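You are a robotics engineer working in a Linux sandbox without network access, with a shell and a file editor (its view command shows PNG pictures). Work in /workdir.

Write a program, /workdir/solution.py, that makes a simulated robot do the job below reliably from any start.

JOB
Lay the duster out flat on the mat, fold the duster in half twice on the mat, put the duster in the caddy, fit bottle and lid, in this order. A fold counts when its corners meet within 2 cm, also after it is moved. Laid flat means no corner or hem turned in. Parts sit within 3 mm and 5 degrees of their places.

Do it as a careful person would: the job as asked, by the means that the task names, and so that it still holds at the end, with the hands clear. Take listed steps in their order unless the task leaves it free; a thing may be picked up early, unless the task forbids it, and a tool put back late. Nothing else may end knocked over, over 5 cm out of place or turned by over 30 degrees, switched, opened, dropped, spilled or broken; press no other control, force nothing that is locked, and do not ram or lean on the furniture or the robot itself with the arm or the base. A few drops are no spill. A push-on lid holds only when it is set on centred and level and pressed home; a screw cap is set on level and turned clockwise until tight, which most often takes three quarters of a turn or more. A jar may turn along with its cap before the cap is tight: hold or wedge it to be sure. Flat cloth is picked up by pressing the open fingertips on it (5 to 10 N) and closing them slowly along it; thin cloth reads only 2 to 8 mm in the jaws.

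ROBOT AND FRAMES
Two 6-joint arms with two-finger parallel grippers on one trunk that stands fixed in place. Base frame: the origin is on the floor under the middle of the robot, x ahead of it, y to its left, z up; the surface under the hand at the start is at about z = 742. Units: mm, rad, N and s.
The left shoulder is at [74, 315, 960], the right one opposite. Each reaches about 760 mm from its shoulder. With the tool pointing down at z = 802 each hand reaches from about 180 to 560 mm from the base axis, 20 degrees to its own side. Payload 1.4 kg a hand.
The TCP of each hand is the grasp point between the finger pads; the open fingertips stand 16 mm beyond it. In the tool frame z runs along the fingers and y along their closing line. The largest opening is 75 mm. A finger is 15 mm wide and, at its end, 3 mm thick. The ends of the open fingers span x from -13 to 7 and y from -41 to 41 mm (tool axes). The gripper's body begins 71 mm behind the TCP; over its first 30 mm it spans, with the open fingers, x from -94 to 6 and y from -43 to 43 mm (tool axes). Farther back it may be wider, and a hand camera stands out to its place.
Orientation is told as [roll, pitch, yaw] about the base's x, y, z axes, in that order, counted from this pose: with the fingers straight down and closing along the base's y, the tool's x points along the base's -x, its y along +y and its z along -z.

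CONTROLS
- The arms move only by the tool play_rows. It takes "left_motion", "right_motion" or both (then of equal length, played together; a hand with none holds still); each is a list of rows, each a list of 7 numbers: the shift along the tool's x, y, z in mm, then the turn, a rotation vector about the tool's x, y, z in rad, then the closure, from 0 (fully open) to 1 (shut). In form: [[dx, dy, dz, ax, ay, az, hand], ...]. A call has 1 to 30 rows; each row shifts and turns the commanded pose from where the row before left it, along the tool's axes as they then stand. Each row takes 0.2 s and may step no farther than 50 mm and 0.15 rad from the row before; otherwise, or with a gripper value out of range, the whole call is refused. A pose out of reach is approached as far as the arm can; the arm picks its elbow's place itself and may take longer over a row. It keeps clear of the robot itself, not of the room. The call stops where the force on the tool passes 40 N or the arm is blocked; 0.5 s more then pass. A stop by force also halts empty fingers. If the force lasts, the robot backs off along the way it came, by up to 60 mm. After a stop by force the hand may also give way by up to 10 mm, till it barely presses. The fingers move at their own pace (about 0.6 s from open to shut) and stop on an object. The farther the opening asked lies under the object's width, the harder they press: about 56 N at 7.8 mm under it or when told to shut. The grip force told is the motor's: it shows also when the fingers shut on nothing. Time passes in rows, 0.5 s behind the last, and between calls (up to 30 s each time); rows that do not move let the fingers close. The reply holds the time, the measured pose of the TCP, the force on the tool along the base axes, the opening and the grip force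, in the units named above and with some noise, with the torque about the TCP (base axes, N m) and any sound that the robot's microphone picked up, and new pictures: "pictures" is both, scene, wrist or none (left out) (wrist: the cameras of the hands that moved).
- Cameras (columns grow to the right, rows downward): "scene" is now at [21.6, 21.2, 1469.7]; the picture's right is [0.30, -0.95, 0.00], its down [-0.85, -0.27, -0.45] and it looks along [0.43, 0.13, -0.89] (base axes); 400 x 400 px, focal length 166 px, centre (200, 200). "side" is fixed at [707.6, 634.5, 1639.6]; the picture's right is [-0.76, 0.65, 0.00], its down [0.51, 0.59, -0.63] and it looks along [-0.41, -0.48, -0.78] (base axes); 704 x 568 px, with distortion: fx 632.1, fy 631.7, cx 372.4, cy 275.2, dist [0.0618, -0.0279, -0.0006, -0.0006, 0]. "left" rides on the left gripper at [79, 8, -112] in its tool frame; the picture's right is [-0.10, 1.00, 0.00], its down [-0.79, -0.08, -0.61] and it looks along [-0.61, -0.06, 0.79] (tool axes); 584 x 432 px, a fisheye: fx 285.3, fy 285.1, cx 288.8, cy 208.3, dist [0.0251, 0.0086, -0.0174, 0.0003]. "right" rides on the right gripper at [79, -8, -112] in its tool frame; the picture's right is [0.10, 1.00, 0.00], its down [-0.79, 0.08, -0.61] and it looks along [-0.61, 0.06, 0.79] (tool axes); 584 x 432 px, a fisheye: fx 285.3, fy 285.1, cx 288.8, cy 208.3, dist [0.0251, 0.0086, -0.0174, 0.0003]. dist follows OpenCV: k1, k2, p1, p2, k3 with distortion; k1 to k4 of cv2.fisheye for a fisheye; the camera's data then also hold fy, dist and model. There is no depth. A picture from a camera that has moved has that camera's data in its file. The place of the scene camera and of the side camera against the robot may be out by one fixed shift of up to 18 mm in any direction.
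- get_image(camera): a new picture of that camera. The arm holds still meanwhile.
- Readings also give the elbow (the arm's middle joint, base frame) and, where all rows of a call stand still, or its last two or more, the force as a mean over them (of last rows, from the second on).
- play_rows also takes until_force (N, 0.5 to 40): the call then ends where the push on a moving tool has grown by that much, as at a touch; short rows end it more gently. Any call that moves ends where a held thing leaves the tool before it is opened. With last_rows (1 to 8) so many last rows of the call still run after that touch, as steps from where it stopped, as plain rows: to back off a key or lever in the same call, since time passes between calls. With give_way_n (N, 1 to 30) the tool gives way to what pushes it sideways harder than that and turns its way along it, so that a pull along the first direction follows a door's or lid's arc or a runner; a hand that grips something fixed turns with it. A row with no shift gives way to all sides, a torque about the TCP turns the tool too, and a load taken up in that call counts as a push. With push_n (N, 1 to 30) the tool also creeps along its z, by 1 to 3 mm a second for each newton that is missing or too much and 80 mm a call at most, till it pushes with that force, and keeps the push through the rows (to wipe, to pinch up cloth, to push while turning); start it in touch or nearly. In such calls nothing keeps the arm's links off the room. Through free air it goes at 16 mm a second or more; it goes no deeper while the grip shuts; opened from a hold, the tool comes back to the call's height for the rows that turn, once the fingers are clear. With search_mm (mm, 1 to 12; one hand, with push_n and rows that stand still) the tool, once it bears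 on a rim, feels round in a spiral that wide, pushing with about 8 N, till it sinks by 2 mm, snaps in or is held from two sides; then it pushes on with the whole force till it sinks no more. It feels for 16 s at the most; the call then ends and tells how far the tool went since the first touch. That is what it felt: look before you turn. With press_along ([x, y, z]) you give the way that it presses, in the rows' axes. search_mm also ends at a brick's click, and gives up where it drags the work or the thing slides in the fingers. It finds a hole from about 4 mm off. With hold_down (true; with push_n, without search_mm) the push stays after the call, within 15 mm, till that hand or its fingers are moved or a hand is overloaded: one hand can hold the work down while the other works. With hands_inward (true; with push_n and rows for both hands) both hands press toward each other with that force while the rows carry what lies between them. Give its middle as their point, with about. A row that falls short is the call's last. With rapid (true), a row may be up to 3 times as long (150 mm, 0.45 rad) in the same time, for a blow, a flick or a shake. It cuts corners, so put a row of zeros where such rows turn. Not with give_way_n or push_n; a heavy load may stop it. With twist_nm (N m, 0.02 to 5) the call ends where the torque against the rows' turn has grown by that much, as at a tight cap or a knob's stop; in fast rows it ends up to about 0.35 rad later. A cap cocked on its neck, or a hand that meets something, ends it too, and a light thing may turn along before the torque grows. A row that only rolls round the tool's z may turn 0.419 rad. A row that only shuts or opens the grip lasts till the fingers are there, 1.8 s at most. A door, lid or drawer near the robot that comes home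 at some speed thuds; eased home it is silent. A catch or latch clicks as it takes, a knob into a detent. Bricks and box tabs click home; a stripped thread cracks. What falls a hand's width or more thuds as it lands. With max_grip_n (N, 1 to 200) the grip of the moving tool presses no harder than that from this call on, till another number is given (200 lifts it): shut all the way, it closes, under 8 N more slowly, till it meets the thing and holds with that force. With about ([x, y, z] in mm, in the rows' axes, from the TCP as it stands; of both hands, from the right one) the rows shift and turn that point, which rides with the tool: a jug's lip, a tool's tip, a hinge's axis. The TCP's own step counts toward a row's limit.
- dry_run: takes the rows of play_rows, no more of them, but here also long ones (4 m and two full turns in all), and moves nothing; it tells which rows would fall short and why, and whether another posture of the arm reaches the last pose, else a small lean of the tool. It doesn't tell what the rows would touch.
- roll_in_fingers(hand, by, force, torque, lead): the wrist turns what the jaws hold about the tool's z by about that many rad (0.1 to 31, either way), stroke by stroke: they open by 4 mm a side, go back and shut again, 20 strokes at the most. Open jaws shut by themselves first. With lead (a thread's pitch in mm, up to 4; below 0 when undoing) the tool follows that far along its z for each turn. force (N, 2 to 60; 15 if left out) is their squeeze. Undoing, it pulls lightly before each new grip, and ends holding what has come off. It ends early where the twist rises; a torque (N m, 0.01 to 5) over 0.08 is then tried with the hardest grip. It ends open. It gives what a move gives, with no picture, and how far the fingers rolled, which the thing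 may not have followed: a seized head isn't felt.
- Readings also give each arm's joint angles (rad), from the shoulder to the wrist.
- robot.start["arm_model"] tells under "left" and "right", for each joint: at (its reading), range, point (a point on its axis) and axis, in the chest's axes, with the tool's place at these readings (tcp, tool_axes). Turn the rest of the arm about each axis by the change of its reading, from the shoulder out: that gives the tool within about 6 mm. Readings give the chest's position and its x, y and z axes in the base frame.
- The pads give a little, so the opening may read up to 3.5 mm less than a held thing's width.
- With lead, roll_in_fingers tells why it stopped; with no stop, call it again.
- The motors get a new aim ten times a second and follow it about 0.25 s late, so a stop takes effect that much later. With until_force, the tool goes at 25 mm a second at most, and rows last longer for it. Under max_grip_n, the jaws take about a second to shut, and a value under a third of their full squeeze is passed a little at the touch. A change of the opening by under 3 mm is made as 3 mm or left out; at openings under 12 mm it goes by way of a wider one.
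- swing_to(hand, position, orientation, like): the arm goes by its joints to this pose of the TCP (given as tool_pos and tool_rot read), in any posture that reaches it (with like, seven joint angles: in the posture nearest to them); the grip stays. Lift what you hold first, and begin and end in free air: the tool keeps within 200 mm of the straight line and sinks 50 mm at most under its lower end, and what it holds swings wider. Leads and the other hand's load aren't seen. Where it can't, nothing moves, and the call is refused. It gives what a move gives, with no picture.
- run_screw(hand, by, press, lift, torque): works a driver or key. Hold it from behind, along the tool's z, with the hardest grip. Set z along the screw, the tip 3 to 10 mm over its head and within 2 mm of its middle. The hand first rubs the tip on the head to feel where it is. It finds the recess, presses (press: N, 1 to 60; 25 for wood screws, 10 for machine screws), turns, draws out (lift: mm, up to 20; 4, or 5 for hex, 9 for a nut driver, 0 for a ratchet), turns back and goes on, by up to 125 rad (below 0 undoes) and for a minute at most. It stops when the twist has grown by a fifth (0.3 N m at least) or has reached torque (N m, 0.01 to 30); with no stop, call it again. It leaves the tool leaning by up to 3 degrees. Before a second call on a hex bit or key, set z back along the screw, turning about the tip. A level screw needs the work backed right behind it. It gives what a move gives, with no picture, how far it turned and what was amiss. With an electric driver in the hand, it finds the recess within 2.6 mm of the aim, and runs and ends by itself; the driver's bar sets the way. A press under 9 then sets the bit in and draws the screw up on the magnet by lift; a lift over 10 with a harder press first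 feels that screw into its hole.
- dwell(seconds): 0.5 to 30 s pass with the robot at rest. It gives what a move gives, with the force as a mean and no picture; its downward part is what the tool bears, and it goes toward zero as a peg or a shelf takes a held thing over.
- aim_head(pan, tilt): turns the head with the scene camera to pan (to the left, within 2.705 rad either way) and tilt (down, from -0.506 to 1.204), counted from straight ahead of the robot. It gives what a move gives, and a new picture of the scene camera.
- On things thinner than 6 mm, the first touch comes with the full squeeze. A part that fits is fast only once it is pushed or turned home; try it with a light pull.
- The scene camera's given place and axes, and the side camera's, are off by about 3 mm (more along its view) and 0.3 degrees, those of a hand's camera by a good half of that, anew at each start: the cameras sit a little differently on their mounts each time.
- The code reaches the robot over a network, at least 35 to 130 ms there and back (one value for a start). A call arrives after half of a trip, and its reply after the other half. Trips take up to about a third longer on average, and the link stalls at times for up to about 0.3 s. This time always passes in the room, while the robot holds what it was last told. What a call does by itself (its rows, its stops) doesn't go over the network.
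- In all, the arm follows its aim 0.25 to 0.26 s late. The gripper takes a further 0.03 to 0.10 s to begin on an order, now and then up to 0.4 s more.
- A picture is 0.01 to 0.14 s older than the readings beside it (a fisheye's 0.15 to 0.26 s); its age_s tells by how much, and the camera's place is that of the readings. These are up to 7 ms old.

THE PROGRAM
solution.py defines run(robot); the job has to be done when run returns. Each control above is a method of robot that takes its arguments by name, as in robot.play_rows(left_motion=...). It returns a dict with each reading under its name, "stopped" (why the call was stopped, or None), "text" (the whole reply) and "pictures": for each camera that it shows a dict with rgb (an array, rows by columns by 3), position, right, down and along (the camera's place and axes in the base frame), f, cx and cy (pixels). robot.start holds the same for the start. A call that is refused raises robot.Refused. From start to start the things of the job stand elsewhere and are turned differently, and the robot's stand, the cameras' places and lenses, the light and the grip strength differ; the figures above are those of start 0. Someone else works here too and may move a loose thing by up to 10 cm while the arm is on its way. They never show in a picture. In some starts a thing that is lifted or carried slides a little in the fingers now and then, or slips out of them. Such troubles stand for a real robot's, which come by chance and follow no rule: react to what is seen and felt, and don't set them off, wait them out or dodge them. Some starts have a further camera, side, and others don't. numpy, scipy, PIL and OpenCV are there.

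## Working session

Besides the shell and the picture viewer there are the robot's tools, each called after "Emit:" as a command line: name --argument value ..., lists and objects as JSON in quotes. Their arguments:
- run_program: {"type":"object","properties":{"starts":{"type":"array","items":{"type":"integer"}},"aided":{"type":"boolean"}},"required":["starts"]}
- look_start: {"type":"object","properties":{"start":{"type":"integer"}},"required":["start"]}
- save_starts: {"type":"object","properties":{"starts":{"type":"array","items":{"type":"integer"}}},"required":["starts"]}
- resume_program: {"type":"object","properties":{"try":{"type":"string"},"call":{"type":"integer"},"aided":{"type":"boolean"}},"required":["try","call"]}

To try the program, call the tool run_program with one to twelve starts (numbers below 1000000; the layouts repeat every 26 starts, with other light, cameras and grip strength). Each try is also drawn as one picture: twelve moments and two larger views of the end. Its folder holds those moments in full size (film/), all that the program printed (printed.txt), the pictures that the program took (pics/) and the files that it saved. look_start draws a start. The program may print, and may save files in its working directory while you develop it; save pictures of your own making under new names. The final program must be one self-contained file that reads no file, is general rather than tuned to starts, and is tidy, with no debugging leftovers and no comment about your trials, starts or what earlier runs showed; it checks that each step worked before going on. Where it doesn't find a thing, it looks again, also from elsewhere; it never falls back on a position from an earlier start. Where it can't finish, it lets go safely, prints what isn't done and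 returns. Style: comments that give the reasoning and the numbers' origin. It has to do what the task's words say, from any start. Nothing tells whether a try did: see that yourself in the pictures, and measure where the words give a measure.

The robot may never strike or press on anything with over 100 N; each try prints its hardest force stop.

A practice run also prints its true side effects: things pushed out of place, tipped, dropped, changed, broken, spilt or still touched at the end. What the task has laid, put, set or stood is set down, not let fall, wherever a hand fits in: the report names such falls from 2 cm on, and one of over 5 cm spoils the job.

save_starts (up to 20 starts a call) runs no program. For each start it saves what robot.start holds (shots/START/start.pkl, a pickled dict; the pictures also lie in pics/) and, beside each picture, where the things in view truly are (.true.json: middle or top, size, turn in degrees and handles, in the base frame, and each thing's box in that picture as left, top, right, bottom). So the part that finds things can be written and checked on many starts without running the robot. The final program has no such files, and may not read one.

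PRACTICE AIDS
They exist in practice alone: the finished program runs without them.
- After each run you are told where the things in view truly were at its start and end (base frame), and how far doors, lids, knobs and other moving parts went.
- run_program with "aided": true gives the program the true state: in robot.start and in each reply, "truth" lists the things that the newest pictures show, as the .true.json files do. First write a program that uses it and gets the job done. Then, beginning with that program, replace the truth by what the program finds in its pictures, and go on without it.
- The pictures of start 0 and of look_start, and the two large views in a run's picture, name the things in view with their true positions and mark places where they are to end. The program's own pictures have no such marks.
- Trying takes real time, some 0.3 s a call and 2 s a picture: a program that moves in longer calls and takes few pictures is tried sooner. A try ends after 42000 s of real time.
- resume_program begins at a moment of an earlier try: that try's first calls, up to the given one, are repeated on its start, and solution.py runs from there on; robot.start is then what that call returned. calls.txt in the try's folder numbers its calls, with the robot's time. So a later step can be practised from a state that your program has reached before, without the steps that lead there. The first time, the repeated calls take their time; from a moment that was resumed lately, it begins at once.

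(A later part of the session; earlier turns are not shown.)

```bash
cd /workdir; cat src/p07_pinching.py; cat src/p06_cloth_sight.py
```

```text
# ----------------------------------------------------------------------------
# Pinching the duster
# ----------------------------------------------------------------------------

PRESS = 6.0         # N; the task says 5 to 10
HELD = 0.9          # empty jaws read 0, one doubled layer about 1.6 mm
# Ways to pinch a corner, closing along one of its hems: how far the jaws' middle is along
# that hem and in from it, and their opening. The next is tried when one gets no hold.
PINCHES = [(25, 15, 42), (30, 17, 46), (39, 16, 44)]
PITCHES = sorted(np.arange(-0.5, 0.81, 0.1), key=abs)


def survey(rig, hands, square, distance=420):
    """Looks at the duster where it should be, and again from elsewhere if part of it is hidden; None if it is not on the mat."""
    duster, views = None, []
    for _ in range(3):
        views += look_at(rig, hands, spread_over(square, MAT_Z), distance, unlike=views)
        try:
            duster = Duster(views[-len(hands):], rig.mat.centre)
        except Failed:
            square, distance = rig.mat, 480
            continue
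        if duster.unseen < 15 or len(hands) == 1:
            break
        square = Square(duster.centre, 0, np.abs(duster.border - duster.centre).max())
    return duster


def stance_at(rig, hand, tips, yaw, pitches=PITCHES):
    """The most upright way to set both fingertips down at this place and yaw, or None.

    Far places need the hand swung forward, which works only when it faces away from its shoulder."""
    for pitch in pitches:
        # A swung hand stands on one edge of its fingers, which should be the one at this place.
        stance = Stance(tips + at(5 * np.clip(pitch / 0.15, -1, 1) * along(yaw), 6 * abs(np.sin(pitch))), yaw, pitch)
        pose = stance.leant(hand, 0)
        if (reaches(hand, *pose, spare=20) and reaches(hand, *stance.moved(25 * UP).leant(hand, 0))
                and rig.room_gap(hand, inverse(hand, *pose)[0]) > 0):
            return stance
    return None


def stances_at(rig, hand, tips, yaws, pitches=PITCHES):
    """Ways to set both fingertips down at this place at about one of these yaws, as (cost, stance), the best first."""
    found, home = [], bearing(hand, tips)
    wanted = wrap(np.array(yaws) - home)
    for yaw in {*np.clip(wanted[:, None] + (0, 0.2, -0.2, 0.45, -0.45, 0.8, -0.8), -1.8, 1.8).ravel()}:
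        stance = stance_at(rig, hand, tips, home + yaw, pitches)
        if stance:
            found.append((2.5 * np.abs(yaw - wanted).min() + 0.8 * abs(stance.pitch), stance))
    return sorted(found, key=lambda f: f[0])


class Grip:
    """A hand's way of pinching the duster by a spot of its outline.

    The hand shifts by `draw` while the jaws shut, so that the finger on the
    side of the duster's body stays put and only the other one gathers cloth."""

    def __init__(self, spot, stance, bite, draw, cost, layers=0):
        self.spot, self.bite, self.cost = spot, bite, cost
        self.draw = float(draw @ left_of(along(stance.yaw)))
        # With one finger on the mat and one on so many layers, the hand is rolled to touch with both.
        self.step = 2.0 * layers * np.sign(self.draw)
        self.stance = Stance(stance.tips + layers * UP, stance.yaw, stance.pitch, np.arcsin(self.step / bite))

    def shift(self, stance):
        return at(self.draw * left_of(along(stance.yaw)), 0)

    def shut(self):
        return self.stance.moved(self.shift(self.stance))

    def over(self, height):
        """A swung hand comes down along its fingers."""
        return self.stance.moved(at(-max(self.stance.pitch, 0) * max(height - 12, 0) * along(self.stance.yaw), height))

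    def approach(self):
        return self.over(75).moved(at(-12 * along(self.stance.yaw), 0))

    def overhang(self, way):
        """How far the spot lies beyond the shut jaws in this direction, as the cloth lay."""
        return float((self.spot.tip - self.shut().tips)[:2] @ way)


def grips_at(rig, hand, spot, offset, closing, bite, drawn=False, cost=0.0, layers=0):
    """Grips at an offset from the spot that close along a direction, the best first."""
    tips = at(spot.tip[:2] + offset, MAT_Z)
    if any(box.distance(tips) < bite / 2 + 8 for box, _ in rig.room.values()):
        return []
    return [Grip(spot, stance, bite, drawn * bite / 2 * closing, cost + more, layers)
            for more, stance in stances_at(rig, hand, tips, heading(closing) + np.array([-0.5, 0.5]) * np.pi)]


def spot_grips(rig, hand, spot, style=0, toward=None):
    """Grips for a corner or a point of a hem, the best first; `toward` is the way to the other hand.

    The weave bends easily only along the hems, so the jaws close along one: if they can,
    across the way to the other hand, as the ridge in them would else run on as a long pleat."""
    reach, inset, bite = PINCHES[style]
    if not isinstance(spot, Corner):
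        return grips_at(rig, hand, spot, -inset * spot.out, left_of(spot.out), bite)
    if spot.angle < 1.1:    # several layers rolled to a point
        return grips_at(rig, hand, spot, -32 * spot.out, left_of(spot.out), 45)
    grips = []
    for way, run, side in zip(spot.ways, spot.runs, (1, -1)):
        offset = (reach + inset * max(1 / np.tan(spot.angle), 0)) * way + side * inset * left_of(way)
        cost = 0.6 * ramp(run, 70, 30) + (0 if toward is None else 2.5 * abs(way @ unit(toward)))
        grips += grips_at(rig, hand, spot, offset, way, bite, drawn=True, cost=cost)
    return sorted(grips, key=lambda grip: grip.cost)


def grips_gap(rig, grips):
    """The least clearance on the way down to these grips and while they shut."""
    return rig.stance_gap(*({hand: stage(grip) for hand, grip in grips.items()}
                            for stage in (Grip.approach, lambda grip: grip.stance, Grip.shut)))


def holding(rig):
    return [hand for hand, arm in rig.arms.items() if arm.grip and arm.closure == 1 and HELD < arm.width < 24]


def find_again(view, spot):
    """How far from where it was seen before a close look shows the spot; None if the duster is not there."""
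    sighting, shifts = Sighting(view, spot.tip, 90), []
    if isinstance(spot, Corner):
        for other in sighting.corners:
            point, miss = meeting((spot.eye, other.eye), (spot.tip, other.tip))
            level = view.on_plane(view.project(other.tip), spot.tip[2])[0]
            # Two looks from much the same side don't tell the height.
            crossed = norm(np.cross(unit(point - spot.eye), unit(point - other.eye))) > 0.35
            tip = point if crossed and miss < 5 and MAT_Z - 4 < point[2] < MAT_Z + 40 else level
            if other.out @ spot.out > 0.6 and norm(tip[:2] - spot.tip[:2]) < 24:
                shifts.append(at(tip - spot.tip, 0))
    elif not spot.raised:
        steps = np.arange(-20.0, 21.0)
        cells = sighting.cell(spot.tip[:2] + np.outer(steps, spot.out))
        cloth = sighting.cloth[cells]
        edges = np.flatnonzero(cloth[:-1] & ~cloth[1:] & ~sighting.blind[cells][1:])
        shifts = [at(steps[edge] * spot.out, 0) for edge in edges]
    if shifts:
        return min(shifts, key=norm)
    inner, outer = (sighting.cell(spot.tip[:2] + np.outer(reach, spot.out)) for reach in ((-14, -32), (22, 45)))
    return np.zeros(3) if (sighting.cloth | sighting.hidden)[inner].any() and not sighting.cloth[outer].all() else None


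def pinch(rig, grips, force=PRESS, lift=30):
    """Pinches up the duster with {hand: grip}, and tells which hands got hold of it.

    Someone may have moved it while the arm was on its way, so each hand looks again from close by."""
    for hand, grip in grips.items():
        rig.arms[hand].closure, rig.arms[hand].grip = 1 - grip.bite / OPENING, grip
    rig.swing({hand: grip.approach() for hand, grip in grips.items()}, still=3)
    shifts = {hand: find_again(rig.look(hand), grip.spot) if grip.spot else np.zeros(3) for hand, grip in grips.items()}
    if any(shift is None for shift in shifts.values()):
        raise Failed("the duster is no longer where it was")

    def over(height):
        return {hand: grip.over(height).moved(shifts[hand]) for hand, grip in grips.items()}

    rig.line((over(40), 25), (over(12), 14), still=1)
    rig.settle(grips, tries=1)
    rig.line((over(2), 10))
    rig.press(grips, force)
    dev_pinch(rig, grips, shifts) #DEV
    rig.rub({hand: grip.shift(grip.stance) for hand, grip in grips.items()}, dict.fromkeys(grips, 0.0), force, 6, still=2)
    rig.line((rig.shifted(grips, 10 * UP), 8), (rig.shifted(grips, lift * UP), 15))
    say('lifted', [rig.arms[h].width for h in grips]) #DEV
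    missed = [hand for hand in grips if hand not in holding(rig)]
    if missed:  # a mere wisp of cloth must not be dragged off
        rig.grip(dict.fromkeys(missed, 30))
    return [hand for hand in grips if hand not in missed]


def take_hold(rig, grips):
    """Pinches; a hand that misses tries the other ways of pinching its spot."""
    pinch(rig, grips)
    for hand, grip in grips.items():
        for style in range(1, len(PINCHES)):
            if hand in holding(rig):
                break
            # Like the first in yaw, as the way on was planned with that.
            choices = [g for g in spot_grips(rig, hand, grip.spot, style) if grips_gap(rig, {hand: g}) > 0]
            if choices:
                pinch(rig, {hand: min(choices, key=lambda g: g.cost + abs(wrap(g.stance.yaw - grip.stance.yaw)))})
    return holding(rig)


def let_go(rig, hands, wider=22):
    """Opens on the mat as the pinch closed, and further, which smooths its ridge out again; then rises."""
    arms = {hand: rig.arms[hand] for hand in hands}
    widths = {hand: min(arm.grip.bite + wider, OPENING) for hand, arm in arms.items()}
    rig.press(hands, 2.5)
    rig.rub({hand: -arm.grip.shift(arm.stance) * widths[hand] / arm.grip.bite for hand, arm in arms.items()}, widths, 2.5, 7)
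    rise(rig, hands)


def rise(rig, hands):
    for hand in hands:
        rig.arms[hand].grip = None
    rig.line((rig.shifted(hands, 20 * UP), 10), (rig.shifted(hands, 100 * UP), 40))


class Stroke:
    """A shut fingertip's way on the duster: it presses at `start`, drags by each of `legs`, and hops on by each of `dabs`."""

    def __init__(self, start, legs, dabs=()):
        self.start, self.legs, self.dabs = start, legs, dabs

    def stages(self, stance):
        high = [stance.moved(height * UP) for height in (60, 12)]
        return high + [stance.moved(at(shift, 0)) for shift in np.cumsum([(0, 0), *self.legs, *self.dabs], axis=0)]


def plan_strokes(rig, hands, strokes):
    """Which of these hands makes which stroke, as {hand: (stance, stroke)}; None if they can't."""
    best = np.inf, None
    for order in permutations(hands, len(strokes)):
        tasks = dict(zip(order, strokes))
        found = [stances_at(rig, hand, stroke.start, bearing(hand, stroke.start) + np.array([0, 1.3, -1.3]))[:4]
                 for hand, stroke in tasks.items()]
        for choice in product(*found):
            starts = rig.kept_apart({hand: stance for hand, (_, stance) in zip(order, choice)})
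            cost = sum(cost + norm(starts[hand].pointing() - stance.pointing()) for hand, (cost, stance) in zip(order, choice))
            steps = [dict(zip(order, stage)) for stage in zip(*(tasks[hand].stages(starts[hand]) for hand in order))]
            if cost < best[0] and rig.stance_gap(*steps) > -3:
                best = cost, {hand: (starts[hand], tasks[hand]) for hand in order}
    return best[1]


def make_strokes(rig, plan, force, friction, exact=False):
    stages = [dict(zip(plan, stage)) for stage in zip(*(stroke.stages(stance) for stance, stroke in plan.values()))]
    for hand in plan:
        rig.arms[hand].closure = 1.0
    rig.swing(stages[0])
    rig.line((stages[1], 20), still=1)
    rig.settle(plan, tries=1)
    rig.line((stages[2], 10))
    rig.press(plan, force)
    say('pressed', *[x for hand in plan for x in (hand, 'err', rig.arms[hand].tips() - plan[hand][1].start, 'F', rig.arms[hand].force)]) #DEV
    rig.slide([dict(zip(plan, shifts)) for shifts in zip(*(stroke.legs for _, stroke in plan.values()))], force, friction, exact)
    for shifts in zip(*(stroke.dabs for _, stroke in plan.values())):
        ends = {hand: rig.arms[hand].stance.moved(at(shift, 0)) for hand, shift in zip(plan, shifts)}
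        rig.line((rig.shifted(plan, 8 * UP), 5), ({hand: end.moved(7 * UP) for hand, end in ends.items()}, 7), (ends, 8))
        rig.press(plan, force, still=0)
    rise(rig, plan)


class TwoHands:
    """Both hands on the duster, to be moved and turned as one."""

    MOST = 1.8      # a hand's yaw from its bearing

    def __init__(self, stances):
        self.stances = stances
        left, right = stances["left"].tips, stances["right"].tips
        self.width, self.middle, self.line = norm(left - right), (left + right)[:2] / 2, heading(left - right)

    def yaw(self, hand, place, twist):
        """The hand's yaw, counted from its bearing, when it has turned along with the duster."""
        stance = self.stances[hand]
        home = bearing(hand, stance.tips)
        return wrap(stance.yaw - home) + twist + home - bearing(hand, place)

    def over(self, middle, height, twist, width):
        places = {hand: middle + side * along(self.line + twist) * width / 2 for hand, side in SIDE.items()}
        return {hand: Stance(at(place, MAT_Z + height), bearing(hand, place) + np.clip(self.yaw(hand, place, twist), -self.MOST, self.MOST))
                for hand, place in places.items()}


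def set_down(rig):
    """Lowers whatever the hands still hold of the duster, well inside the mat's edges, and lets go."""
    hands = holding(rig)
    if hands:
        middle = np.mean([rig.arms[hand].stance.tips for hand in hands], axis=0)
        shift = at(rig.floor.nearest(middle, 130) - middle[:2], 0)
        # From over the caddy it must first clear the rim, hanging at full length.
        up = max(1020 - middle[2], 0) * UP if rig.floor.outside(middle) > 20 else 0 * UP
        rig.line((rig.shifted(hands, up), 30), (rig.shifted(hands, up + shift), 30),
                 ({hand: s.raised_to(MAT_Z + 8) for hand, s in rig.shifted(hands, shift).items()}, 20))
        let_go(rig, hands, 0)


def retreat(rig):
    """After a knock or a failed step: lets go, and gets both hands up and away."""
    for attempt in range(4):
        try:
            if attempt < 2:
                set_down(rig)
            # Empty jaws stay as they are: near the robot's body they may have no room to open.
            gripping = [hand for hand, arm in rig.arms.items() if arm.width > HELD or arm.grip]
            if gripping:
                rig.grip(dict.fromkeys(gripping, 55), still=2, max_grip_n=200)
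            for arm in rig.arms.values():
                arm.grip = None
            low = [hand for hand, arm in rig.arms.items() if arm.stance.tips[2] < 850]
            if low and (attempt % 2 or rig.arms_gap({}) > -5):
                rig.follow([{hand: backed(rig.arms[hand].goal, distance) for hand in low} for distance in (25, 70)])
            park(rig, SIDE)
            return
        except Failed as failure:
            print("while backing off:", failure)
            say('FAILED retreat', failure) #DEV


# ----------------------------------------------------------------------------
# Seeing the duster
# ----------------------------------------------------------------------------

DUSTER = 295.0          # its side, as it measures when flat
CLOTH_Z = MAT_Z + 2     # where its hems lie


def borders(mask, origin):
    """The outer border of each part of a map: anticlockwise, a point to each mm."""
    contours, _ = cv2.findContours(mask.astype(np.uint8), cv2.RETR_EXTERNAL, cv2.CHAIN_APPROX_NONE)
    for contour in sorted(contours, key=cv2.contourArea, reverse=True):
        if cv2.contourArea(contour) < 300:
            break
        points = ndimage.gaussian_filter1d(contour[:, 0, ::-1] + origin, 1.0, axis=0, mode="wrap")
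        if np.sum(cross2(points, np.roll(points, -1, axis=0))) < 0:
            points = points[::-1]
        points = np.vstack([points, points[:1]])
        way = np.r_[0, np.cumsum(np.linalg.norm(np.diff(points, axis=0), axis=1))]
        yield np.c_[tuple(np.interp(np.arange(0, way[-1]), way, points[:, k]) for k in (0, 1))]


class Spot:
    """A point of the duster's outline, the way out of the cloth there, and where it was seen from.

    A `raised` one, such as a fold's edge, is placed only roughly by a single picture."""

    def __init__(self, tip, out, eye=None, raised=False):
        self.tip, self.out, self.eye, self.raised = at(tip, CLOTH_Z), out, eye, raised


class Corner(Spot):
    """A point that juts out of the duster's outline."""

    def __init__(self, border, index, eye):
        steps, ways, feet, self.runs, self.hems = np.arange(1, 200), [], [], [], []
        for side in (1, -1):
            edge = border[(index + side * steps) % len(border)]
            foot, way = edge[4:24].mean(0), unit(edge[14:24].mean(0) - edge[4:14].mean(0))
            straight = (np.abs(cross2(way, edge - foot)) < 2 + 0.08 * steps) & ((edge - foot) @ way > 0.9 * steps - 20)
            self.runs.append(int(np.argmin(np.r_[straight, False])))
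            self.hems.append(edge)
            ways.append(way)
            feet.append(foot)
        self.ways = ways    # along its two hems; the cloth is on the first one's left and the second one's right
        self.angle = float(np.arccos(np.clip(ways[0] @ ways[1], -1, 1)))
        super().__init__(border[index], unit([ways[0][1] - ways[1][1], ways[1][0] - ways[0][0]] - ways[0] - ways[1]), eye)
        self.apex = feet[0] + ways[0] * cross2(feet[1] - feet[0], ways[1]) / max(cross2(ways[0], ways[1]), 0.1)
        self.blunt = norm(self.apex - border[index])
        self.creases = 0.0

    def hem_spot(self, hem, distance):
        edge = self.hems[hem]
        way = unit(edge[distance + 20] - edge[distance - 20])
        return Spot(edge[distance], left_of(way) * (1 if hem else -1), self.eye)

    def rate(self):
        """0 to 1: how much it looks like a true corner that lies free.

        Those are square, sharp, smooth, and their hems run straight for a while.
        A fold that meets a hem looks much the same, but shows a crease or a round tip."""
        square = 0.25 + 0.75 * min(ramp(self.angle, 2.3, 1.75), 0.5 + 0.5 * ramp(self.angle, 0.8, 1.25))
        sharp = 0.3 + 0.7 * ramp(self.blunt * np.sin(self.angle / 2), 5.5, 2.5)
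        free = 0.25 + 0.45 * ramp(min(self.runs), 20, 60) + 0.3 * ramp(max(self.runs), 40, 130)
        self.quality = square * sharp * free * (0.45 + 0.55 * ramp(self.creases, 0.05, 0.02))


class Sighting:
    """The duster in one picture, as a map of the mat's plane with 1 mm to a cell."""

    def __init__(self, view, centre, half):
        cells = np.arange(-half, half + 1.0)
        grid = np.stack(np.meshgrid(centre[0] + cells, centre[1] + cells, [CLOTH_Z], indexing="ij"), -1)[:, :, 0]
        uv = view.project(grid).reshape(len(cells), len(cells), 2).astype(np.float32)

        def mapped(image):
            return cv2.remap(image.astype(np.float32), uv, None, cv2.INTER_LINEAR)

        self.origin, inside = grid[0, 0, :2], view.inside(uv)
        self.cloth = inside & (mapped(view.yellowness()) > 0.11)
        self.hidden = ~inside | (mapped(view.covered & ~view.yellow() & ~view.blue()) > 0.5)
        self.hidden &= ndimage.binary_dilation(ndimage.binary_erosion(self.hidden, iterations=3), iterations=4)
        self.blind = ndimage.binary_dilation(self.hidden, iterations=4)
        self.cloth = ndimage.binary_fill_holes(self.cloth)
        shade = cv2.GaussianBlur(np.log(mapped(view.smooth[..., :2].sum(2)) + 10), (0, 0), 1.5)
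        slope = np.hypot(*np.gradient(shade))
        within = ndimage.binary_erosion(self.cloth, iterations=6)
        self.corners = []
        for border in borders(self.cloth, self.origin):
            ahead, behind = np.roll(border, -14, axis=0) - border, border - np.roll(border, 14, axis=0)
            bend = np.arctan2(cross2(behind, ahead), np.sum(behind * ahead, axis=1))
            for index in np.flatnonzero((bend > 0.5) & (bend == ndimage.maximum_filter1d(bend, 25, mode="wrap"))):
                if self.blind[self.cell(border[(index + np.arange(-10, 11)) % len(border)])].any():
                    continue
                corner = Corner(border, index, view.p)
                near = within & (np.linalg.norm(grid - corner.tip, axis=2) < 42)
                corner.creases = float(np.percentile(slope[near], 95)) if near.any() else 1.0
                corner.rate()
                self.corners.append(corner)

    def cell(self, points):
        index = np.clip(np.round(np.asarray(points)[..., :2] - self.origin).astype(int), 0, len(self.cloth) - 1)
        return index[..., 0], index[..., 1]


def meeting(eyes, points):
    """Where the rays from the eyes through the points pass nearest to each other, and by how much they miss."""
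    across = [np.eye(3) - np.outer(*[unit(p - eye)] * 2) for eye, p in zip(eyes, points)]
    spot = np.linalg.solve(sum(across) + 1e-9 * np.eye(3), sum(a @ eye for a, eye in zip(across, eyes)))
    return spot, 2 * max(norm(a @ (spot - eye)) for a, eye in zip(across, eyes))


class Duster:
    """What one or two pictures tell of the duster: outline, area and corners."""

    def __init__(self, views, centre, half=MAT_HALF + 90):
        sightings = [Sighting(view, centre, half) for view in views]
        # A raised part hides some mat behind it, but another piece for each camera.
        mask = np.any([s.cloth for s in sightings], axis=0) & np.all([s.cloth | s.blind for s in sightings], axis=0)
        parts = blobs(mask, 2500)
        if not parts:
            raise Failed("the duster was not found")
        first, last, self.eye = sightings[0], sightings[-1], views[0].p
        self.border = next(borders(parts[0], first.origin))
        self.spread = parts[0].sum() / DUSTER**2
        self.centre = np.argwhere(parts[0]).mean(0) + first.origin
        self.unseen = int(np.sum(first.blind[first.cell(self.border)] & last.blind[last.cell(self.border)]))
        self.corners, left_over = [], sorted(last.corners if last is not first else [], key=lambda c: -c.quality)
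        for corner in sorted(first.corners, key=lambda c: -c.quality):
            for twin in left_over:
                spot, miss = meeting((corner.eye, twin.eye), (corner.tip, twin.tip))
                if miss < 6 and MAT_Z - 10 < spot[2] < MAT_Z + 50 and corner.out @ twin.out > 0.7:
                    left_over.remove(twin)
                    corner.tip, corner.out = spot, unit(corner.out + twin.out)
                    # What stands off the mat mostly has other layers under it.
                    corner.quality = (corner.quality + twin.quality) / 2 * (0.5 + 0.5 * ramp(spot[2], 775, 752))
                    break
            else:
                corner.quality *= 0.9 if last is first or last.blind[last.cell(corner.tip)] else 0.4
            self.corners.append(corner)
        for corner in left_over:
            corner.quality *= 0.9 if first.blind[first.cell(corner.tip)] else 0.4
        self.corners = [c for c in self.corners + left_over
                        if np.linalg.norm(self.border - c.tip[:2], axis=1).min() < 22]
        self.corners.sort(key=lambda c: -c.quality)

    def rectangle(self, way):
        """The rectangle that its outline follows best, with its first axis nearest to this direction."""
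        centre, size, angle = cv2.minAreaRect(self.border.astype(np.float32))
        turns = int(np.round(wrap(heading(way) - np.radians(angle)) / (np.pi / 2)))
        first = np.r_[centre, np.radians(angle) + turns * np.pi / 2, np.roll(size, turns) / 2]
        x = least_squares(lambda x: Square(x[:2], x[2], x[3:]).outside(self.border), first,
                          loss="soft_l1", f_scale=2, x_scale=[1, 1, 0.01, 1, 1]).x
        return Square(x[:2], x[2], x[3:])

    def tips(self, box):
        """The points of its outline that reach farthest toward the corners of this rectangle."""
        return np.array([self.border[np.argmax(self.border @ way)] for way in Square((0, 0), box.yaw, 1).corners()])

    def quad(self, box):
        """Where its sides meet near the corners of this rectangle; a tip that curls up doesn't count."""
        local, corners = box.local(self.border), []
        for signs in Square((0, 0), 0, 1).corners():
            inside, rows, offsets = box.half - local * signs, [], []
            for axis in (0, 1):
                edge = inside[(inside[:, 1 - axis] > 20) & (inside[:, 1 - axis] < 75) & (inside[:, axis] < 18)]
                slope, offset = np.polyfit(edge[:, 1 - axis], edge[:, axis], 1) if len(edge) > 20 else (0, 0)
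                # Hems wave, so only half of the slope is trusted to go on.
                rows.append(np.roll((1, -slope / 2), axis))
                offsets.append(offset + slope / 2 * 47)
            corners.append(box.place(signs * (box.half - np.linalg.solve(rows, offsets))))
        return np.array(corners)

    def bulge(self, a, b):
        """How far the outline strays from the straight line between two of its points."""
        i, j = sorted(int(np.argmin(np.linalg.norm(self.border - p[:2], axis=1))) for p in (a, b))
        arcs = self.border[i:j + 1], np.vstack([self.border[j:], self.border[:i + 1]])
        return min(float(np.abs(cross2(unit((b - a)[:2]), arc - a[:2])).max()) for arc in arcs)
```

```bash
cd /workdir; cat src/p03_arm.py
```

```text
# ----------------------------------------------------------------------------
# The arms: self-calibration on the mat, and moves that allow for friction
# ----------------------------------------------------------------------------

class Calibration:
    """Kalman filter for how an arm truly stands, given its readings.

    The readings are off by up to 6 degrees. Every hand picture that shows the
    mat's edges tells the camera's true pose, and so trains this model. All
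    places in the program are thereby counted from the mat.

    Unknowns, as (mean, spread), from fits of this model to the arms:"""

    PRIOR = np.array(
        [(0, .015), (0, .02), (0, .02), (0, .05), (0, .05), (0, .06)]              # joint offsets, rad
        + [(.42, .15), (.08, .05), (.05, .05), (.07, .1), (.15, .1), (.12, .1)]    # twist per rad of lag
        + [(0, 1e-6), (.0008, .0005), (0, .0015), (.007, .004), (.008, .01), (.004, .01)]  # sag per N m
        + [(0, 1.5), (0, 1.5), (0, 4), (0, .003), (0, .003), (0, .003)]            # tool shift and turn
        + [(6, 14), (0, 14), (0, 5), (0, .008), (-.015, .008)])                    # base shift and lean
    UNMODELLED = np.diag(np.square([0.8, 0.8, 0.6, 0.002, 0.002, 0.002]))          # what such fits leave

    def __init__(self, hand):
        self.hand = hand
        self.mean = self.PRIOR[:, 0].copy()
        self.cov = np.diag(self.PRIOR[:, 1] ** 2)

    def pose(self, q, lag):
        """The true TCP and tool axes, and how they change with the unknowns."""
        p, rot, points, axes = forward(self.hand, q)
        # Rough masses (kg) of the links and the hand; only the trend with posture matters.
        masses = [(1, points[1:3].mean(0), 1.2), (2, points[2:4].mean(0), 1.0),
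                  (4, points[4], 0.85), (5, p - rot @ (30, 0, 95), 0.8)]
        load = 9.81e-3 * sum(m * (np.arange(6) <= link) * cross2(c - points, axes) for link, c, m in masses)
        m = self.mean
        p, rot, points, axes = forward(self.hand, q + m[:6] + m[6:12] * lag + m[12:18] * load)
        joints = np.vstack([np.cross(axes, p - points).T, axes.T])
        arm, lean = p + rot @ m[18:21] - points[0], turn([m[27], m[28], 0])
        base = np.vstack([np.c_[np.eye(3), np.cross(np.eye(3)[:2], arm).T], np.c_[np.zeros((3, 3)), np.eye(3)[:, :2]]])
        slope = np.hstack([joints, joints * lag, joints * load, np.kron(np.eye(2), rot), base])
        return points[0] + m[24:27] + lean @ arm, lean @ rot @ turn(m[21:24]), slope

    def joints_for(self, p, rot):
        """The readings at which the tool truly has this pose. At an end stop it gives up 1 degree rather than 1 mm."""
        q, weights = np.clip(inverse(self.hand, p, rot)[0], JOINT_MIN, JOINT_MAX), np.repeat((1, 57), 3)
        for _ in range(6):
            true_p, true_rot, slope = self.pose(q, np.zeros(6))
            error = weights * np.r_[p - true_p, turn_vector(rot @ true_rot.T)]
            bounds = np.maximum(JOINT_MIN - q, -0.3), np.minimum(JOINT_MAX - q, 0.3)
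            step = lsq_linear(weights[:, None] * slope[:, :6], error, bounds, method="bvls").x
            q = q + step
            if norm(step) < 0.002:
                break
        return q

    def correct(self, view, read, q, lag, mat):
        """Gives the view its true place, and the tool's as view.tool; learns from the mat's edges, if given."""
        p, rot, slope = self.pose(q, lag)
        offset, mount = read[1].T @ (view.p - read[0]), read[1].T @ view.rot
        rays = []
        if mat is not None:
            rays = view.rays(mat_border(view))
            rays = rays[np.abs(mat.outside(border_misfit(mat, MAT_Z, rays, p + rot @ offset, rot @ mount)[1])) < 90]
        spread = slope @ self.cov @ slope.T + self.UNMODELLED
        whiten = np.linalg.cholesky(np.linalg.inv(spread)).T
        x, view.support = np.zeros(6), 0

        def misfit(x):
            tool = turn(x[3:]) @ rot
            return view.focal[0] * border_misfit(mat, MAT_Z, rays, p + x[:3] + tool @ offset, tool @ mount)[0]

        def slope_at(x):
            steps = np.diag([0.1] * 3 + [0.0003] * 3)
            return np.array([(misfit(x + s) - misfit(x - s)) / (2 * s.sum()) for s in steps]).T

        if len(rays) >= 30:
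            # Neighbouring border points err together, so each counts as if good to 1 px only.
            first = np.clip(view.focal[0] * np.sqrt(np.trace(spread[3:, 3:])) + 2, 3, 25)
            for width in np.repeat(np.geomspace(first, 0.7, 5), 3):
                r, grad = misfit(x), slope_at(x)
                # What hides the mat gives false edges inside it, never outside.
                weight = 1 / (1 + (r / width / np.where(r > 0, 1 + width / 8, 1)) ** 2) ** 2 / max(width / 2, 1) ** 2
                info = grad.T @ (weight[:, None] * grad)
                pull = grad.T @ (weight * (grad @ x - r))
                x = np.linalg.solve(info + whiten.T @ whiten, pull)
            r = misfit(x)
            support = int(np.sum(np.abs(r) < 0.8))
            if support >= max(25, 0.4 * len(r)) and np.mean(r > 2.5) < 0.08 and norm(whiten @ x) < 7:
                view.support = support
                gain = self.cov @ slope.T @ whiten.T @ whiten
                self.mean += gain @ x
                self.cov -= gain @ (spread - np.linalg.inv(info + whiten.T @ whiten)) @ gain.T
            else:
                x = np.zeros(6)
        view.tool = p + x[:3], turn(x[3:]) @ rot
        view.p, view.rot = view.tool[0] + view.tool[1] @ offset, view.tool[1] @ mount
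        view.surprise = x


class Arm:
    # Friction leaves each joint about this far short of its command (readings against commands).
    FRICTION = np.array([0.005, 0.018, 0.016, 0.011, 0.010, 0.009])
    STIFFNESS = np.array([80.0, 80.0, 80.0, 10.0, 10.0, 10.0])   # N m / rad; agrees with the force readings

    def __init__(self, hand, reply):
        self.hand = hand
        self.calibration = Calibration(hand)
        self.closure = 0.0
        self.grip = None    # how it pinches the duster, while it does
        self.in_step = True     # whether the commanded pose is known exactly
        self.take(reply)
        self.anchor()

    def take(self, reply):
        rot = Rotation.from_euler("xyz", reply[self.hand + "_tool_rot"]).as_matrix() @ FINGERS_DOWN
        self.read = np.array(reply[self.hand + "_tool_pos"], float), rot
        self.q = inverse(self.hand, *self.read)[0]
        self.width, self.joints = reply[self.hand + "_width"], list(reply[self.hand + "_joint angles"])
        self.squeeze = reply[self.hand + "_finger_force"]
        self.force = np.array(reply.get(self.hand + "_mean force", reply[self.hand + "_force"]), float)

    def anchor(self):
        """Takes the present readings for the commanded pose."""
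        self.sent, self.aim, self.lead = self.read, self.q.copy(), np.zeros(6)
        self.goal = self.pose()
        self.stance = stance_of(*self.goal)

    def lag(self):
        return np.clip(self.q - inverse(self.hand, *self.sent)[0], -0.04, 0.04)

    def pose(self):
        return self.calibration.pose(self.q, self.lag())[:2]

    def tips(self):
        p, rot = self.pose()
        return p + rot @ (-3, 0, TIP)

    def command(self, q):
        """Joint command that brings the arm to q: it leads by the friction, the way each joint goes."""
        step = q - self.aim
        moving = np.abs(step) > 0.0015
        self.lead = np.where(moving, np.sign(step) * self.FRICTION, self.lead)
        self.aim = np.where(moving, q, self.aim)
        return np.clip(q + self.lead, JOINT_MIN - 0.03, JOINT_MAX + 0.03)

    def pushing(self, pose, force, point=(-3, 0, TIP)):
        """Joint command for a pose in which a point of the tool bears on something: it bends the soft joints just so far."""
        self.goal, q = pose, self.calibration.joints_for(*pose)
        p, rot, points, axes = forward(self.hand, q)
        return self.command(q + np.cross(axes, p + rot @ point - points) @ force / 1000 / self.STIFFNESS)

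    def row_to(self, q, closure):
        p, rot = forward(self.hand, q)[:2]
        row = [*(self.sent[1].T @ (p - self.sent[0])), *turn_vector(self.sent[1].T @ rot), closure]
        self.sent = p, rot
        return [float(v) for v in row]


def rest_stance(hand):
    """Up and out to the side, out of the other hand's way and of the head's view."""
    return Stance((280, 400 * SIDE[hand], 965), 0, 0.15)


def raised(hand, p, rot):
    """This pose moved up over everything on the table, and inward where the reach asks for it."""
    inward = -at(along(bearing(hand, p)), 0)
    for back in range(0, 120, 15):
        higher = at(p, max(p[2], 915)) + back * inward
        if reaches(hand, higher, rot, spare=5, margin=0):
            return higher, rot
    return p, rot


def rows_needed(hand, q0, q1):
    """A row may go 50 mm and 0.15 rad at most; the fastest eighth of the move sets the pace.

    Shoulder and elbow lift the arm's weight, and fall behind if asked for more than 0.1 rad a row."""
    poses = [forward(hand, q)[:2] for q in np.linspace(q0, q1, 9)]
    pace = max(max(norm(p1 - p0) / 46, norm(turn_vector(rot0.T @ rot1)) / 0.138)
               for (p0, rot0), (p1, rot1) in zip(poses, poses[1:]))
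    return max(1, int(np.ceil(8 * pace)), int(np.ceil((np.abs(q1 - q0) / (.14, .1, .1, .16, .16, .16)).max())))


def straight(starts, legs):
    """The hands' stances at each row on straight lines; each leg is ({hand: stance}, mm to a row)."""
    for goals, step in legs:
        # The yaw is counted from the arm's bearing, so it never passes the last joint's end stops.
        ends = {hand: [np.r_[s.tips, wrap(s.yaw - bearing(hand, s.tips)), s.pitch, s.roll] for s in (starts[hand], goal)]
                for hand, goal in goals.items()}
        count = int(np.ceil(max(max(norm((b - a)[:3]) / step, norm((b - a)[3:]) / 0.12, 1) for a, b in ends.values())))
        for share in np.arange(1, count + 1) / count:
            between = {hand: a + share * (b - a) for hand, (a, b) in ends.items()}
            yield {hand: Stance(x[:3], x[3] + bearing(hand, x), *x[4:]) for hand, x in between.items()}
        starts = goals


class Rig:
    """Both arms and the cameras. Poses given to it are true ones: (TCP, tool axes)."""

    def __init__(self, robot):
        self.robot = robot
        self.arms = {hand: Arm(hand, robot.start) for hand in SIDE}
        self.mat = self.caddy = None
        self.floor = None   # the part of the mat that is clear of other things
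        self.room = {}      # boxes to keep out of, by name, as (footprint, top)
        self.chance = np.random.default_rng(0)      # so that no second look is from just the same place

    def take(self, reply):
        for arm in self.arms.values():
            arm.take(reply)
        return reply

    def angles(self, hand):
        return inverse(hand, *self.arms[hand].goal)[0]

    def room_gap(self, hand, q):
        """How clear one arm is of the table, the boxes and the robot's body."""
        shape = balls(hand, q)
        gaps = [body_gap(hand, q), (shape[1:, 2] - shape[1:, 3]).min() - MAT_Z]
        for square, top in self.room.values():
            gaps.append((np.hypot(square.distance(shape), np.maximum(shape[:, 2] - top, 0)) - shape[:, 3]).min())
        return min(gaps)

    def arms_gap(self, angles):
        """How clear the arms are of each other with these hands at these joint angles, and the other as it stands.

        The robot refuses a row by its own readings, so those must be clear too; 12 mm are for the commands' lead."""
        angles = {hand: angles[hand] if hand in angles else self.angles(hand) for hand in SIDE}
        least = gap(*(balls(hand, q) for hand, q in angles.items()))
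        if least < 60:
            errors = {hand: arm.calibration.mean for hand, arm in self.arms.items()}
            least = min(least + 6, gap(*(balls(hand, q - errors[hand][:6]) - np.r_[errors[hand][24:27], 0]
                                         for hand, q in angles.items())))
        return least - 12

    def clearance(self, angles):
        return min(self.arms_gap(angles), *(self.room_gap(hand, q) for hand, q in angles.items()))

    def stance_gap(self, *steps):
        """The least clearance in mm over these {hand: stance}."""
        return min(self.clearance(angles_of(poses_of(stances))) for stances in steps)

    def kept_apart(self, stances):
        """Where the arms would meet, these hands lean away from each other until they don't."""
        left, right = (stances.get(hand, arm.stance).tips for hand, arm in self.arms.items())
        inward, best = unit(unit((right - left)[:2]) + (0, -1)), (-np.inf, stances)
        for lean in np.arange(0, 0.9, 0.04):
            leant = {hand: stance.swung(SIDE[hand] * lean * inward) for hand, stance in stances.items()}
            best = max(best, (self.arms_gap(angles_of(poses_of(leant))), leant), key=lambda b: b[0])
            if best[0] >= 0:
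                break
        return best[1]

    def play(self, commands, still=0, **options):
        """Plays joint commands, given for each hand as a list of (angles, closure)."""
        steps = {hand: [] for hand in commands}
        last = {hand: inverse(hand, *self.arms[hand].sent)[0] for hand in commands}
        for step in zip(*commands.values()):
            parts = 1 if options.get("rapid") else max(rows_needed(hand, last[hand], q) for hand, (q, _) in zip(commands, step))
            for hand, (q, closure) in zip(commands, step):
                steps[hand] += [(between, closure) for between in np.linspace(last[hand], q, parts + 1)[1:]]
                last[hand], self.arms[hand].closure = q, closure
        for hand in commands:
            steps[hand] += [(last[hand], self.arms[hand].closure)] * still
        count = max(map(len, steps.values()))
        for first in range(0, count, 30):
            before = {hand: self.arms[hand].sent for hand in commands}
            rows = {hand + "_motion": [self.arms[hand].row_to(*step) for step in steps[hand][first:first + 30]]
                    for hand in commands}
            try:
                reply = self.take(self.robot.play_rows(**rows, **options))
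            except self.robot.Refused as refusal:
                for hand, sent in before.items():
                    self.arms[hand].anchor()
                    self.arms[hand].sent = sent
                raise Knocked(str(refusal))
            # A row that falls short ends the call as well, but is told under a name of its own.
            stopped = reply["stopped"] or next((str(reply[name]) for name in reply if "out of reach" in name), None)
            if not stopped:
                continue
            say('SHORT', [reply[n] for n in reply if 'out of reach' in n], 'gap', self.arms_gap({h: a.q + a.calibration.mean[:6] for h, a in self.arms.items()}), [np.round(a.q, 3).tolist() for a in self.arms.values()]) #DEV
            for arm in self.arms.values():     # after a stop the robot commands the pose that it measures
                arm.sent, arm.in_step = arm.read if arm.hand in commands else arm.sent, False
            # Cloth that shifts between closing jaws stops a call too; the caller checks its grip. A near miss does no harm either.
            row, short = re.search(r"row (\d+)", stopped), re.search(r"short by ([\d.]+) mm and ([\d.]+) rad", stopped)
            near_miss = not reply["stopped"] and short and float(short[1]) <= 20 and float(short[2]) <= 0.11
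            if not near_miss and ("left the tool" not in stopped or any(self.arms[hand].grip is None for hand in commands)):
                for hand in commands:
                    self.arms[hand].anchor()
                raise Knocked(stopped)
            done = first + (int(row[1]) if row else 30)
            if done < count or not near_miss:
                self.play({hand: steps[hand][min(done, count - 1):] for hand in commands}, **options)
            return

    def fall_into_step(self, hand):
        """Rows only shift the commanded pose. After a call was cut short, this tells the robot the pose itself."""
        arm = self.arms[hand]
        angles = Rotation.from_matrix(arm.sent[1] @ FINGERS_DOWN).as_euler("xyz")
        try:
            before = arm.read[0] #DEV
            self.take(self.robot.swing_to(hand=hand, position=arm.sent[0].tolist(), orientation=angles.tolist(), like=arm.joints))
            say('INSTEP', hand, arm.read[0] - before) #DEV
            arm.in_step = True
        except self.robot.Refused as refusal:
            print("swing_to:", refusal)

    def follow(self, path, still=0, **options):
        """Goes by the joints through a list of {hand: pose}, a row or more to each."""
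        commands = {}
        for hand, goal in path[-1].items():
            arm = self.arms[hand]
            commands[hand] = [(arm.command(arm.calibration.joints_for(*poses[hand])), arm.closure) for poses in path]
            arm.goal = goal
        self.play(commands, still, **options)

    def parted(self, poses):
        """Poses a little way off, to which these hands get with the arms drawing apart from the start."""
        start = angles_of(poses)

        def moved(hand, outward, up):
            q = inverse(hand, poses[hand][0] + up * UP, poses[hand][1])[0]
            return q - (outward, 0, 0, 0, 0, 0)

        def merit(end):
            steps = [{hand: start[hand] + share * (q - start[hand]) for hand, q in end.items()} for share in (0.1, 0.4, 1)]
            room = min(0, *(self.room_gap(hand, q) for step in steps for hand, q in step.items()))
            return np.dot([self.arms_gap(step) for step in steps], (6, 1, 0.3)) + 8 * room

        ways = [[moved(hand, outward, up) for outward in (0, 0.2) for up in (0, 40) if up or not outward or p[2] > 790]
                for hand, (p, _) in poses.items()]
        best = max((dict(zip(poses, ends)) for ends in product(*ways)), key=merit)
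        return {hand: forward(hand, q)[:2] for hand, q in best.items()}

    def swing(self, goals, still=0):
        """By the joints to these poses or stances, round about if the straight way is not clear."""
        poses = {hand: goal.pose(hand) if isinstance(goal, Stance) else goal for hand, goal in goals.items()}
        now, first = {hand: self.arms[hand].goal for hand in goals}, []

        def aside(where):
            return {hand: stance_of(*pose).moved((0, 55 * SIDE[hand], 45)).pose(hand) for hand, pose in where.items()}

        def least_gap(route):
            stops = [np.array([*angles_of(stop).values()]) for stop in [now] + route + [poses]]
            return min(self.clearance(dict(zip(poses, q))) for a, b in zip(stops, stops[1:]) for q in np.linspace(a, b, 12))

        if self.arms_gap({}) < -5:  # from so near, the robot lets the arms only part
            now = self.parted(now)
            first = [now]
        rest = {hand: rest_stance(hand).pose(hand) for hand in goals}
        risen, above = ({hand: raised(hand, *where[hand]) for hand in goals} for where in (now, poses))
        routes = [[], [above], [risen], [risen, above], [aside(poses)], [aside(now)], [aside(now), aside(poses)],
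                  [risen, aside(above), aside(poses)], [aside(now), aside(risen), aside(above), aside(poses)]]
        routes += [[risen, {**risen, hand: above[hand]}, above] for hand in goals]
        routes += [[aside(risen), rest, {**rest, hand: aside(above)[hand]}, aside(above)] for hand in goals]
        enough = min(5, *(self.clearance(angles_of(end)) - 3 for end in (now, poses)))
        route = next((route for route in routes if least_gap(route) >= enough), None)
        if route is None:
            route = max(routes, key=least_gap)
            say('tight swing', least_gap(route), enough) #DEV
            if least_gap(route) < min(enough - 5, -18):   # more than the balls and boxes have to spare
                raise Failed("no clear way for the arm")
        for hand, goal in goals.items():
            self.arms[hand].stance = goal if isinstance(goal, Stance) else stance_of(*goal)
        self.follow(first + route + [poses], still)
        for hand in goals:
            if not self.arms[hand].in_step:
                self.fall_into_step(hand)
                self.follow([{hand: poses[hand]}], still)

    def line(self, *legs, still=0, **options):
        """Straight from stance to stance; each leg is ({hand: stance}, mm to a row)."""
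        steps = [self.kept_apart(stances) for stances in straight({hand: arm.stance for hand, arm in self.arms.items()}, legs)]
        for hand, stance in steps[-1].items():
            self.arms[hand].stance = stance
        self.follow([poses_of(stances) for stances in steps], still, **options)

    def shifted(self, hands, shift):
        return {hand: self.arms[hand].stance.moved(shift) for hand in hands}

    def press(self, hands, force, still=1):
        """Leans the fingertips on what is under them."""
        self.play({hand: [(self.arms[hand].pushing(self.arms[hand].goal, -share * force * UP), self.arms[hand].closure)
                          for share in (0.5, 1)] for hand in hands}, still)

    def rub(self, shifts, widths, force, rows, still=1):
        """Slides the hands by these shifts with a downward force, while the jaws go to these openings."""
        commands = {}
        for hand, shift in shifts.items():
            arm = self.arms[hand]
            closures = np.linspace(arm.closure, 1 - widths[hand] / OPENING, rows + 1)[1:]
            # Small steps under 12 mm would go by way of a wider opening, so that part is one step.
            closures[:-1] = np.minimum(closures[:-1], 0.8)
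            start, step, commands[hand] = arm.stance, arm.grip.step * (closures[-1] > 0.9), []
            for row, closure in enumerate(closures, 1):
                arm.stance = start.moved(shift * row / rows)
                if step:
                    arm.stance.roll = np.arcsin(step / max(OPENING * (1 - closure), 10 + 1.5 * abs(step)))
                # A row that only works the jaws may last 1.8 s; with a hair of roll it lasts 0.2 s.
                hair = (0, 0, 0, 0, 0, 0.002 * ((rows - row) % 2))
                commands[hand].append((arm.pushing(arm.stance.pose(hand), -force * UP) + hair, float(closure)))
        self.play(commands, still)

    def slide(self, legs, force, friction, exact=False):
        """Drags the fingertips along with a downward force; each leg is a shift for each hand.

        The soft wrists would trail by 2 cm, so the commands also allow for this share of the force as friction.
        With `exact`, the readings tell how far they have got, and they go on until they are there."""
        arms = {hand: self.arms[hand] for hand in legs[0]}
        ends = {hand: arm.tips()[:2] + sum(leg[hand] for leg in legs) for hand, arm in arms.items()}
        ways = [{hand: unit(shift) for hand, shift in leg.items()} for leg in legs]
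        for _ in range(4 if exact else 1):
            commands = {hand: [] for hand in arms}
            for shifts, way in zip(legs, ways):
                rows = max(int(np.ceil(max(map(norm, shifts.values())) / 7)), 1)
                for hand, arm in arms.items():
                    for _ in range(rows):
                        arm.stance = arm.stance.moved(at(shifts[hand] / rows, 0))
                        commands[hand].append((arm.pushing(arm.stance.pose(hand), force * at(friction * way[hand], -1)), arm.closure))
            self.play(commands, still=1)
            legs, ways = [{hand: ends[hand] - arm.tips()[:2] for hand, arm in arms.items()}], ways[-1:]
            say('slid', *[x for hand, arm in arms.items() for x in (hand, 'lacking', legs[0][hand], 'z', float(arm.tips()[2]), 'F', arm.force)]) #DEV
            if max(legs[0][hand] @ ways[0][hand] for hand in arms) < 2:
                break
        for arm in arms.values():   # else they would go on as the force lets up
            arm.stance = Stance(at(arm.tips(), arm.stance.tips[2]), arm.stance.yaw, arm.stance.pitch, arm.stance.roll)

    def settle(self, hands, within=2.0, tries=3):
        """Takes out what friction has left between each hand and its goal."""
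        for _ in range(tries):
            commands = {}
            for hand in hands:
                arm = self.arms[hand]
                p, rot = arm.pose()
                if norm(p - arm.goal[0]) + 100 * norm(turn_vector(rot @ arm.goal[1].T)) <= within + 0.5:
                    continue
                error = arm.calibration.joints_for(*arm.goal) - arm.calibration.joints_for(p, rot)
                lead, way = inverse(hand, *arm.sent)[0] - arm.q, np.sign(error)
                # A joint that is pushed the right way already needs the rest of the way on top;
                # one that must turn back needs its friction the other way as well.
                moving = np.abs(error) > np.array([1, 1, 1, 2, 2, 4]) * 0.001
                arm.lead = np.where(moving, way * np.maximum(way * lead, 0.85 * Arm.FRICTION), lead)
                arm.aim = arm.q + error * moving
                commands[hand] = [(arm.aim + arm.lead, arm.closure)]
            if not commands:
                return
            self.play(commands, still=1)

    def grip(self, widths, still=0, **options):
        """Moves the jaws to these openings; the row lasts until they are there."""
        self.play({hand: [(inverse(hand, *self.arms[hand].sent)[0], 1 - width / OPENING)]
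                   for hand, width in widths.items()}, still, **options)

    def look(self, hand, learn=True):
        """A picture from a hand at rest, with its true place. learn=False leaves the calibration alone."""
        arm = self.arms[hand]
        for _ in range(4):
            view = View(self.robot.get_image(camera=hand)["pictures"][hand])
            # A picture is older than its given place, so it is of use only if the arm had come to rest.
            if norm(view.p - arm.read[0] - arm.read[1] @ hand_camera(hand)[0]) < 2.5:
                break
            say('stale', norm(view.p - arm.read[0] - arm.read[1] @ hand_camera(hand)[0])) #DEV
            self.take(self.robot.dwell(seconds=0.5))
        arm.calibration.correct(view, arm.read, arm.q, arm.lag(), self.mat if learn else None)
        rows, cols = view.rgb.shape[:2]
        covered = behind_gripper(np.stack(np.meshgrid(np.arange(cols), np.arange(rows)), -1), arm.width).astype(np.uint8)
        for *centre, radius in balls(OTHER[hand], self.angles(OTHER[hand])):
            size = view.focal[0] * (radius + 15) / max(norm(centre - view.p), 100)
            cv2.circle(covered, tuple(int(x) for x in view.project(centre)[0]), int(size), 1, -1)
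        view.covered = covered > 0
        return view
```

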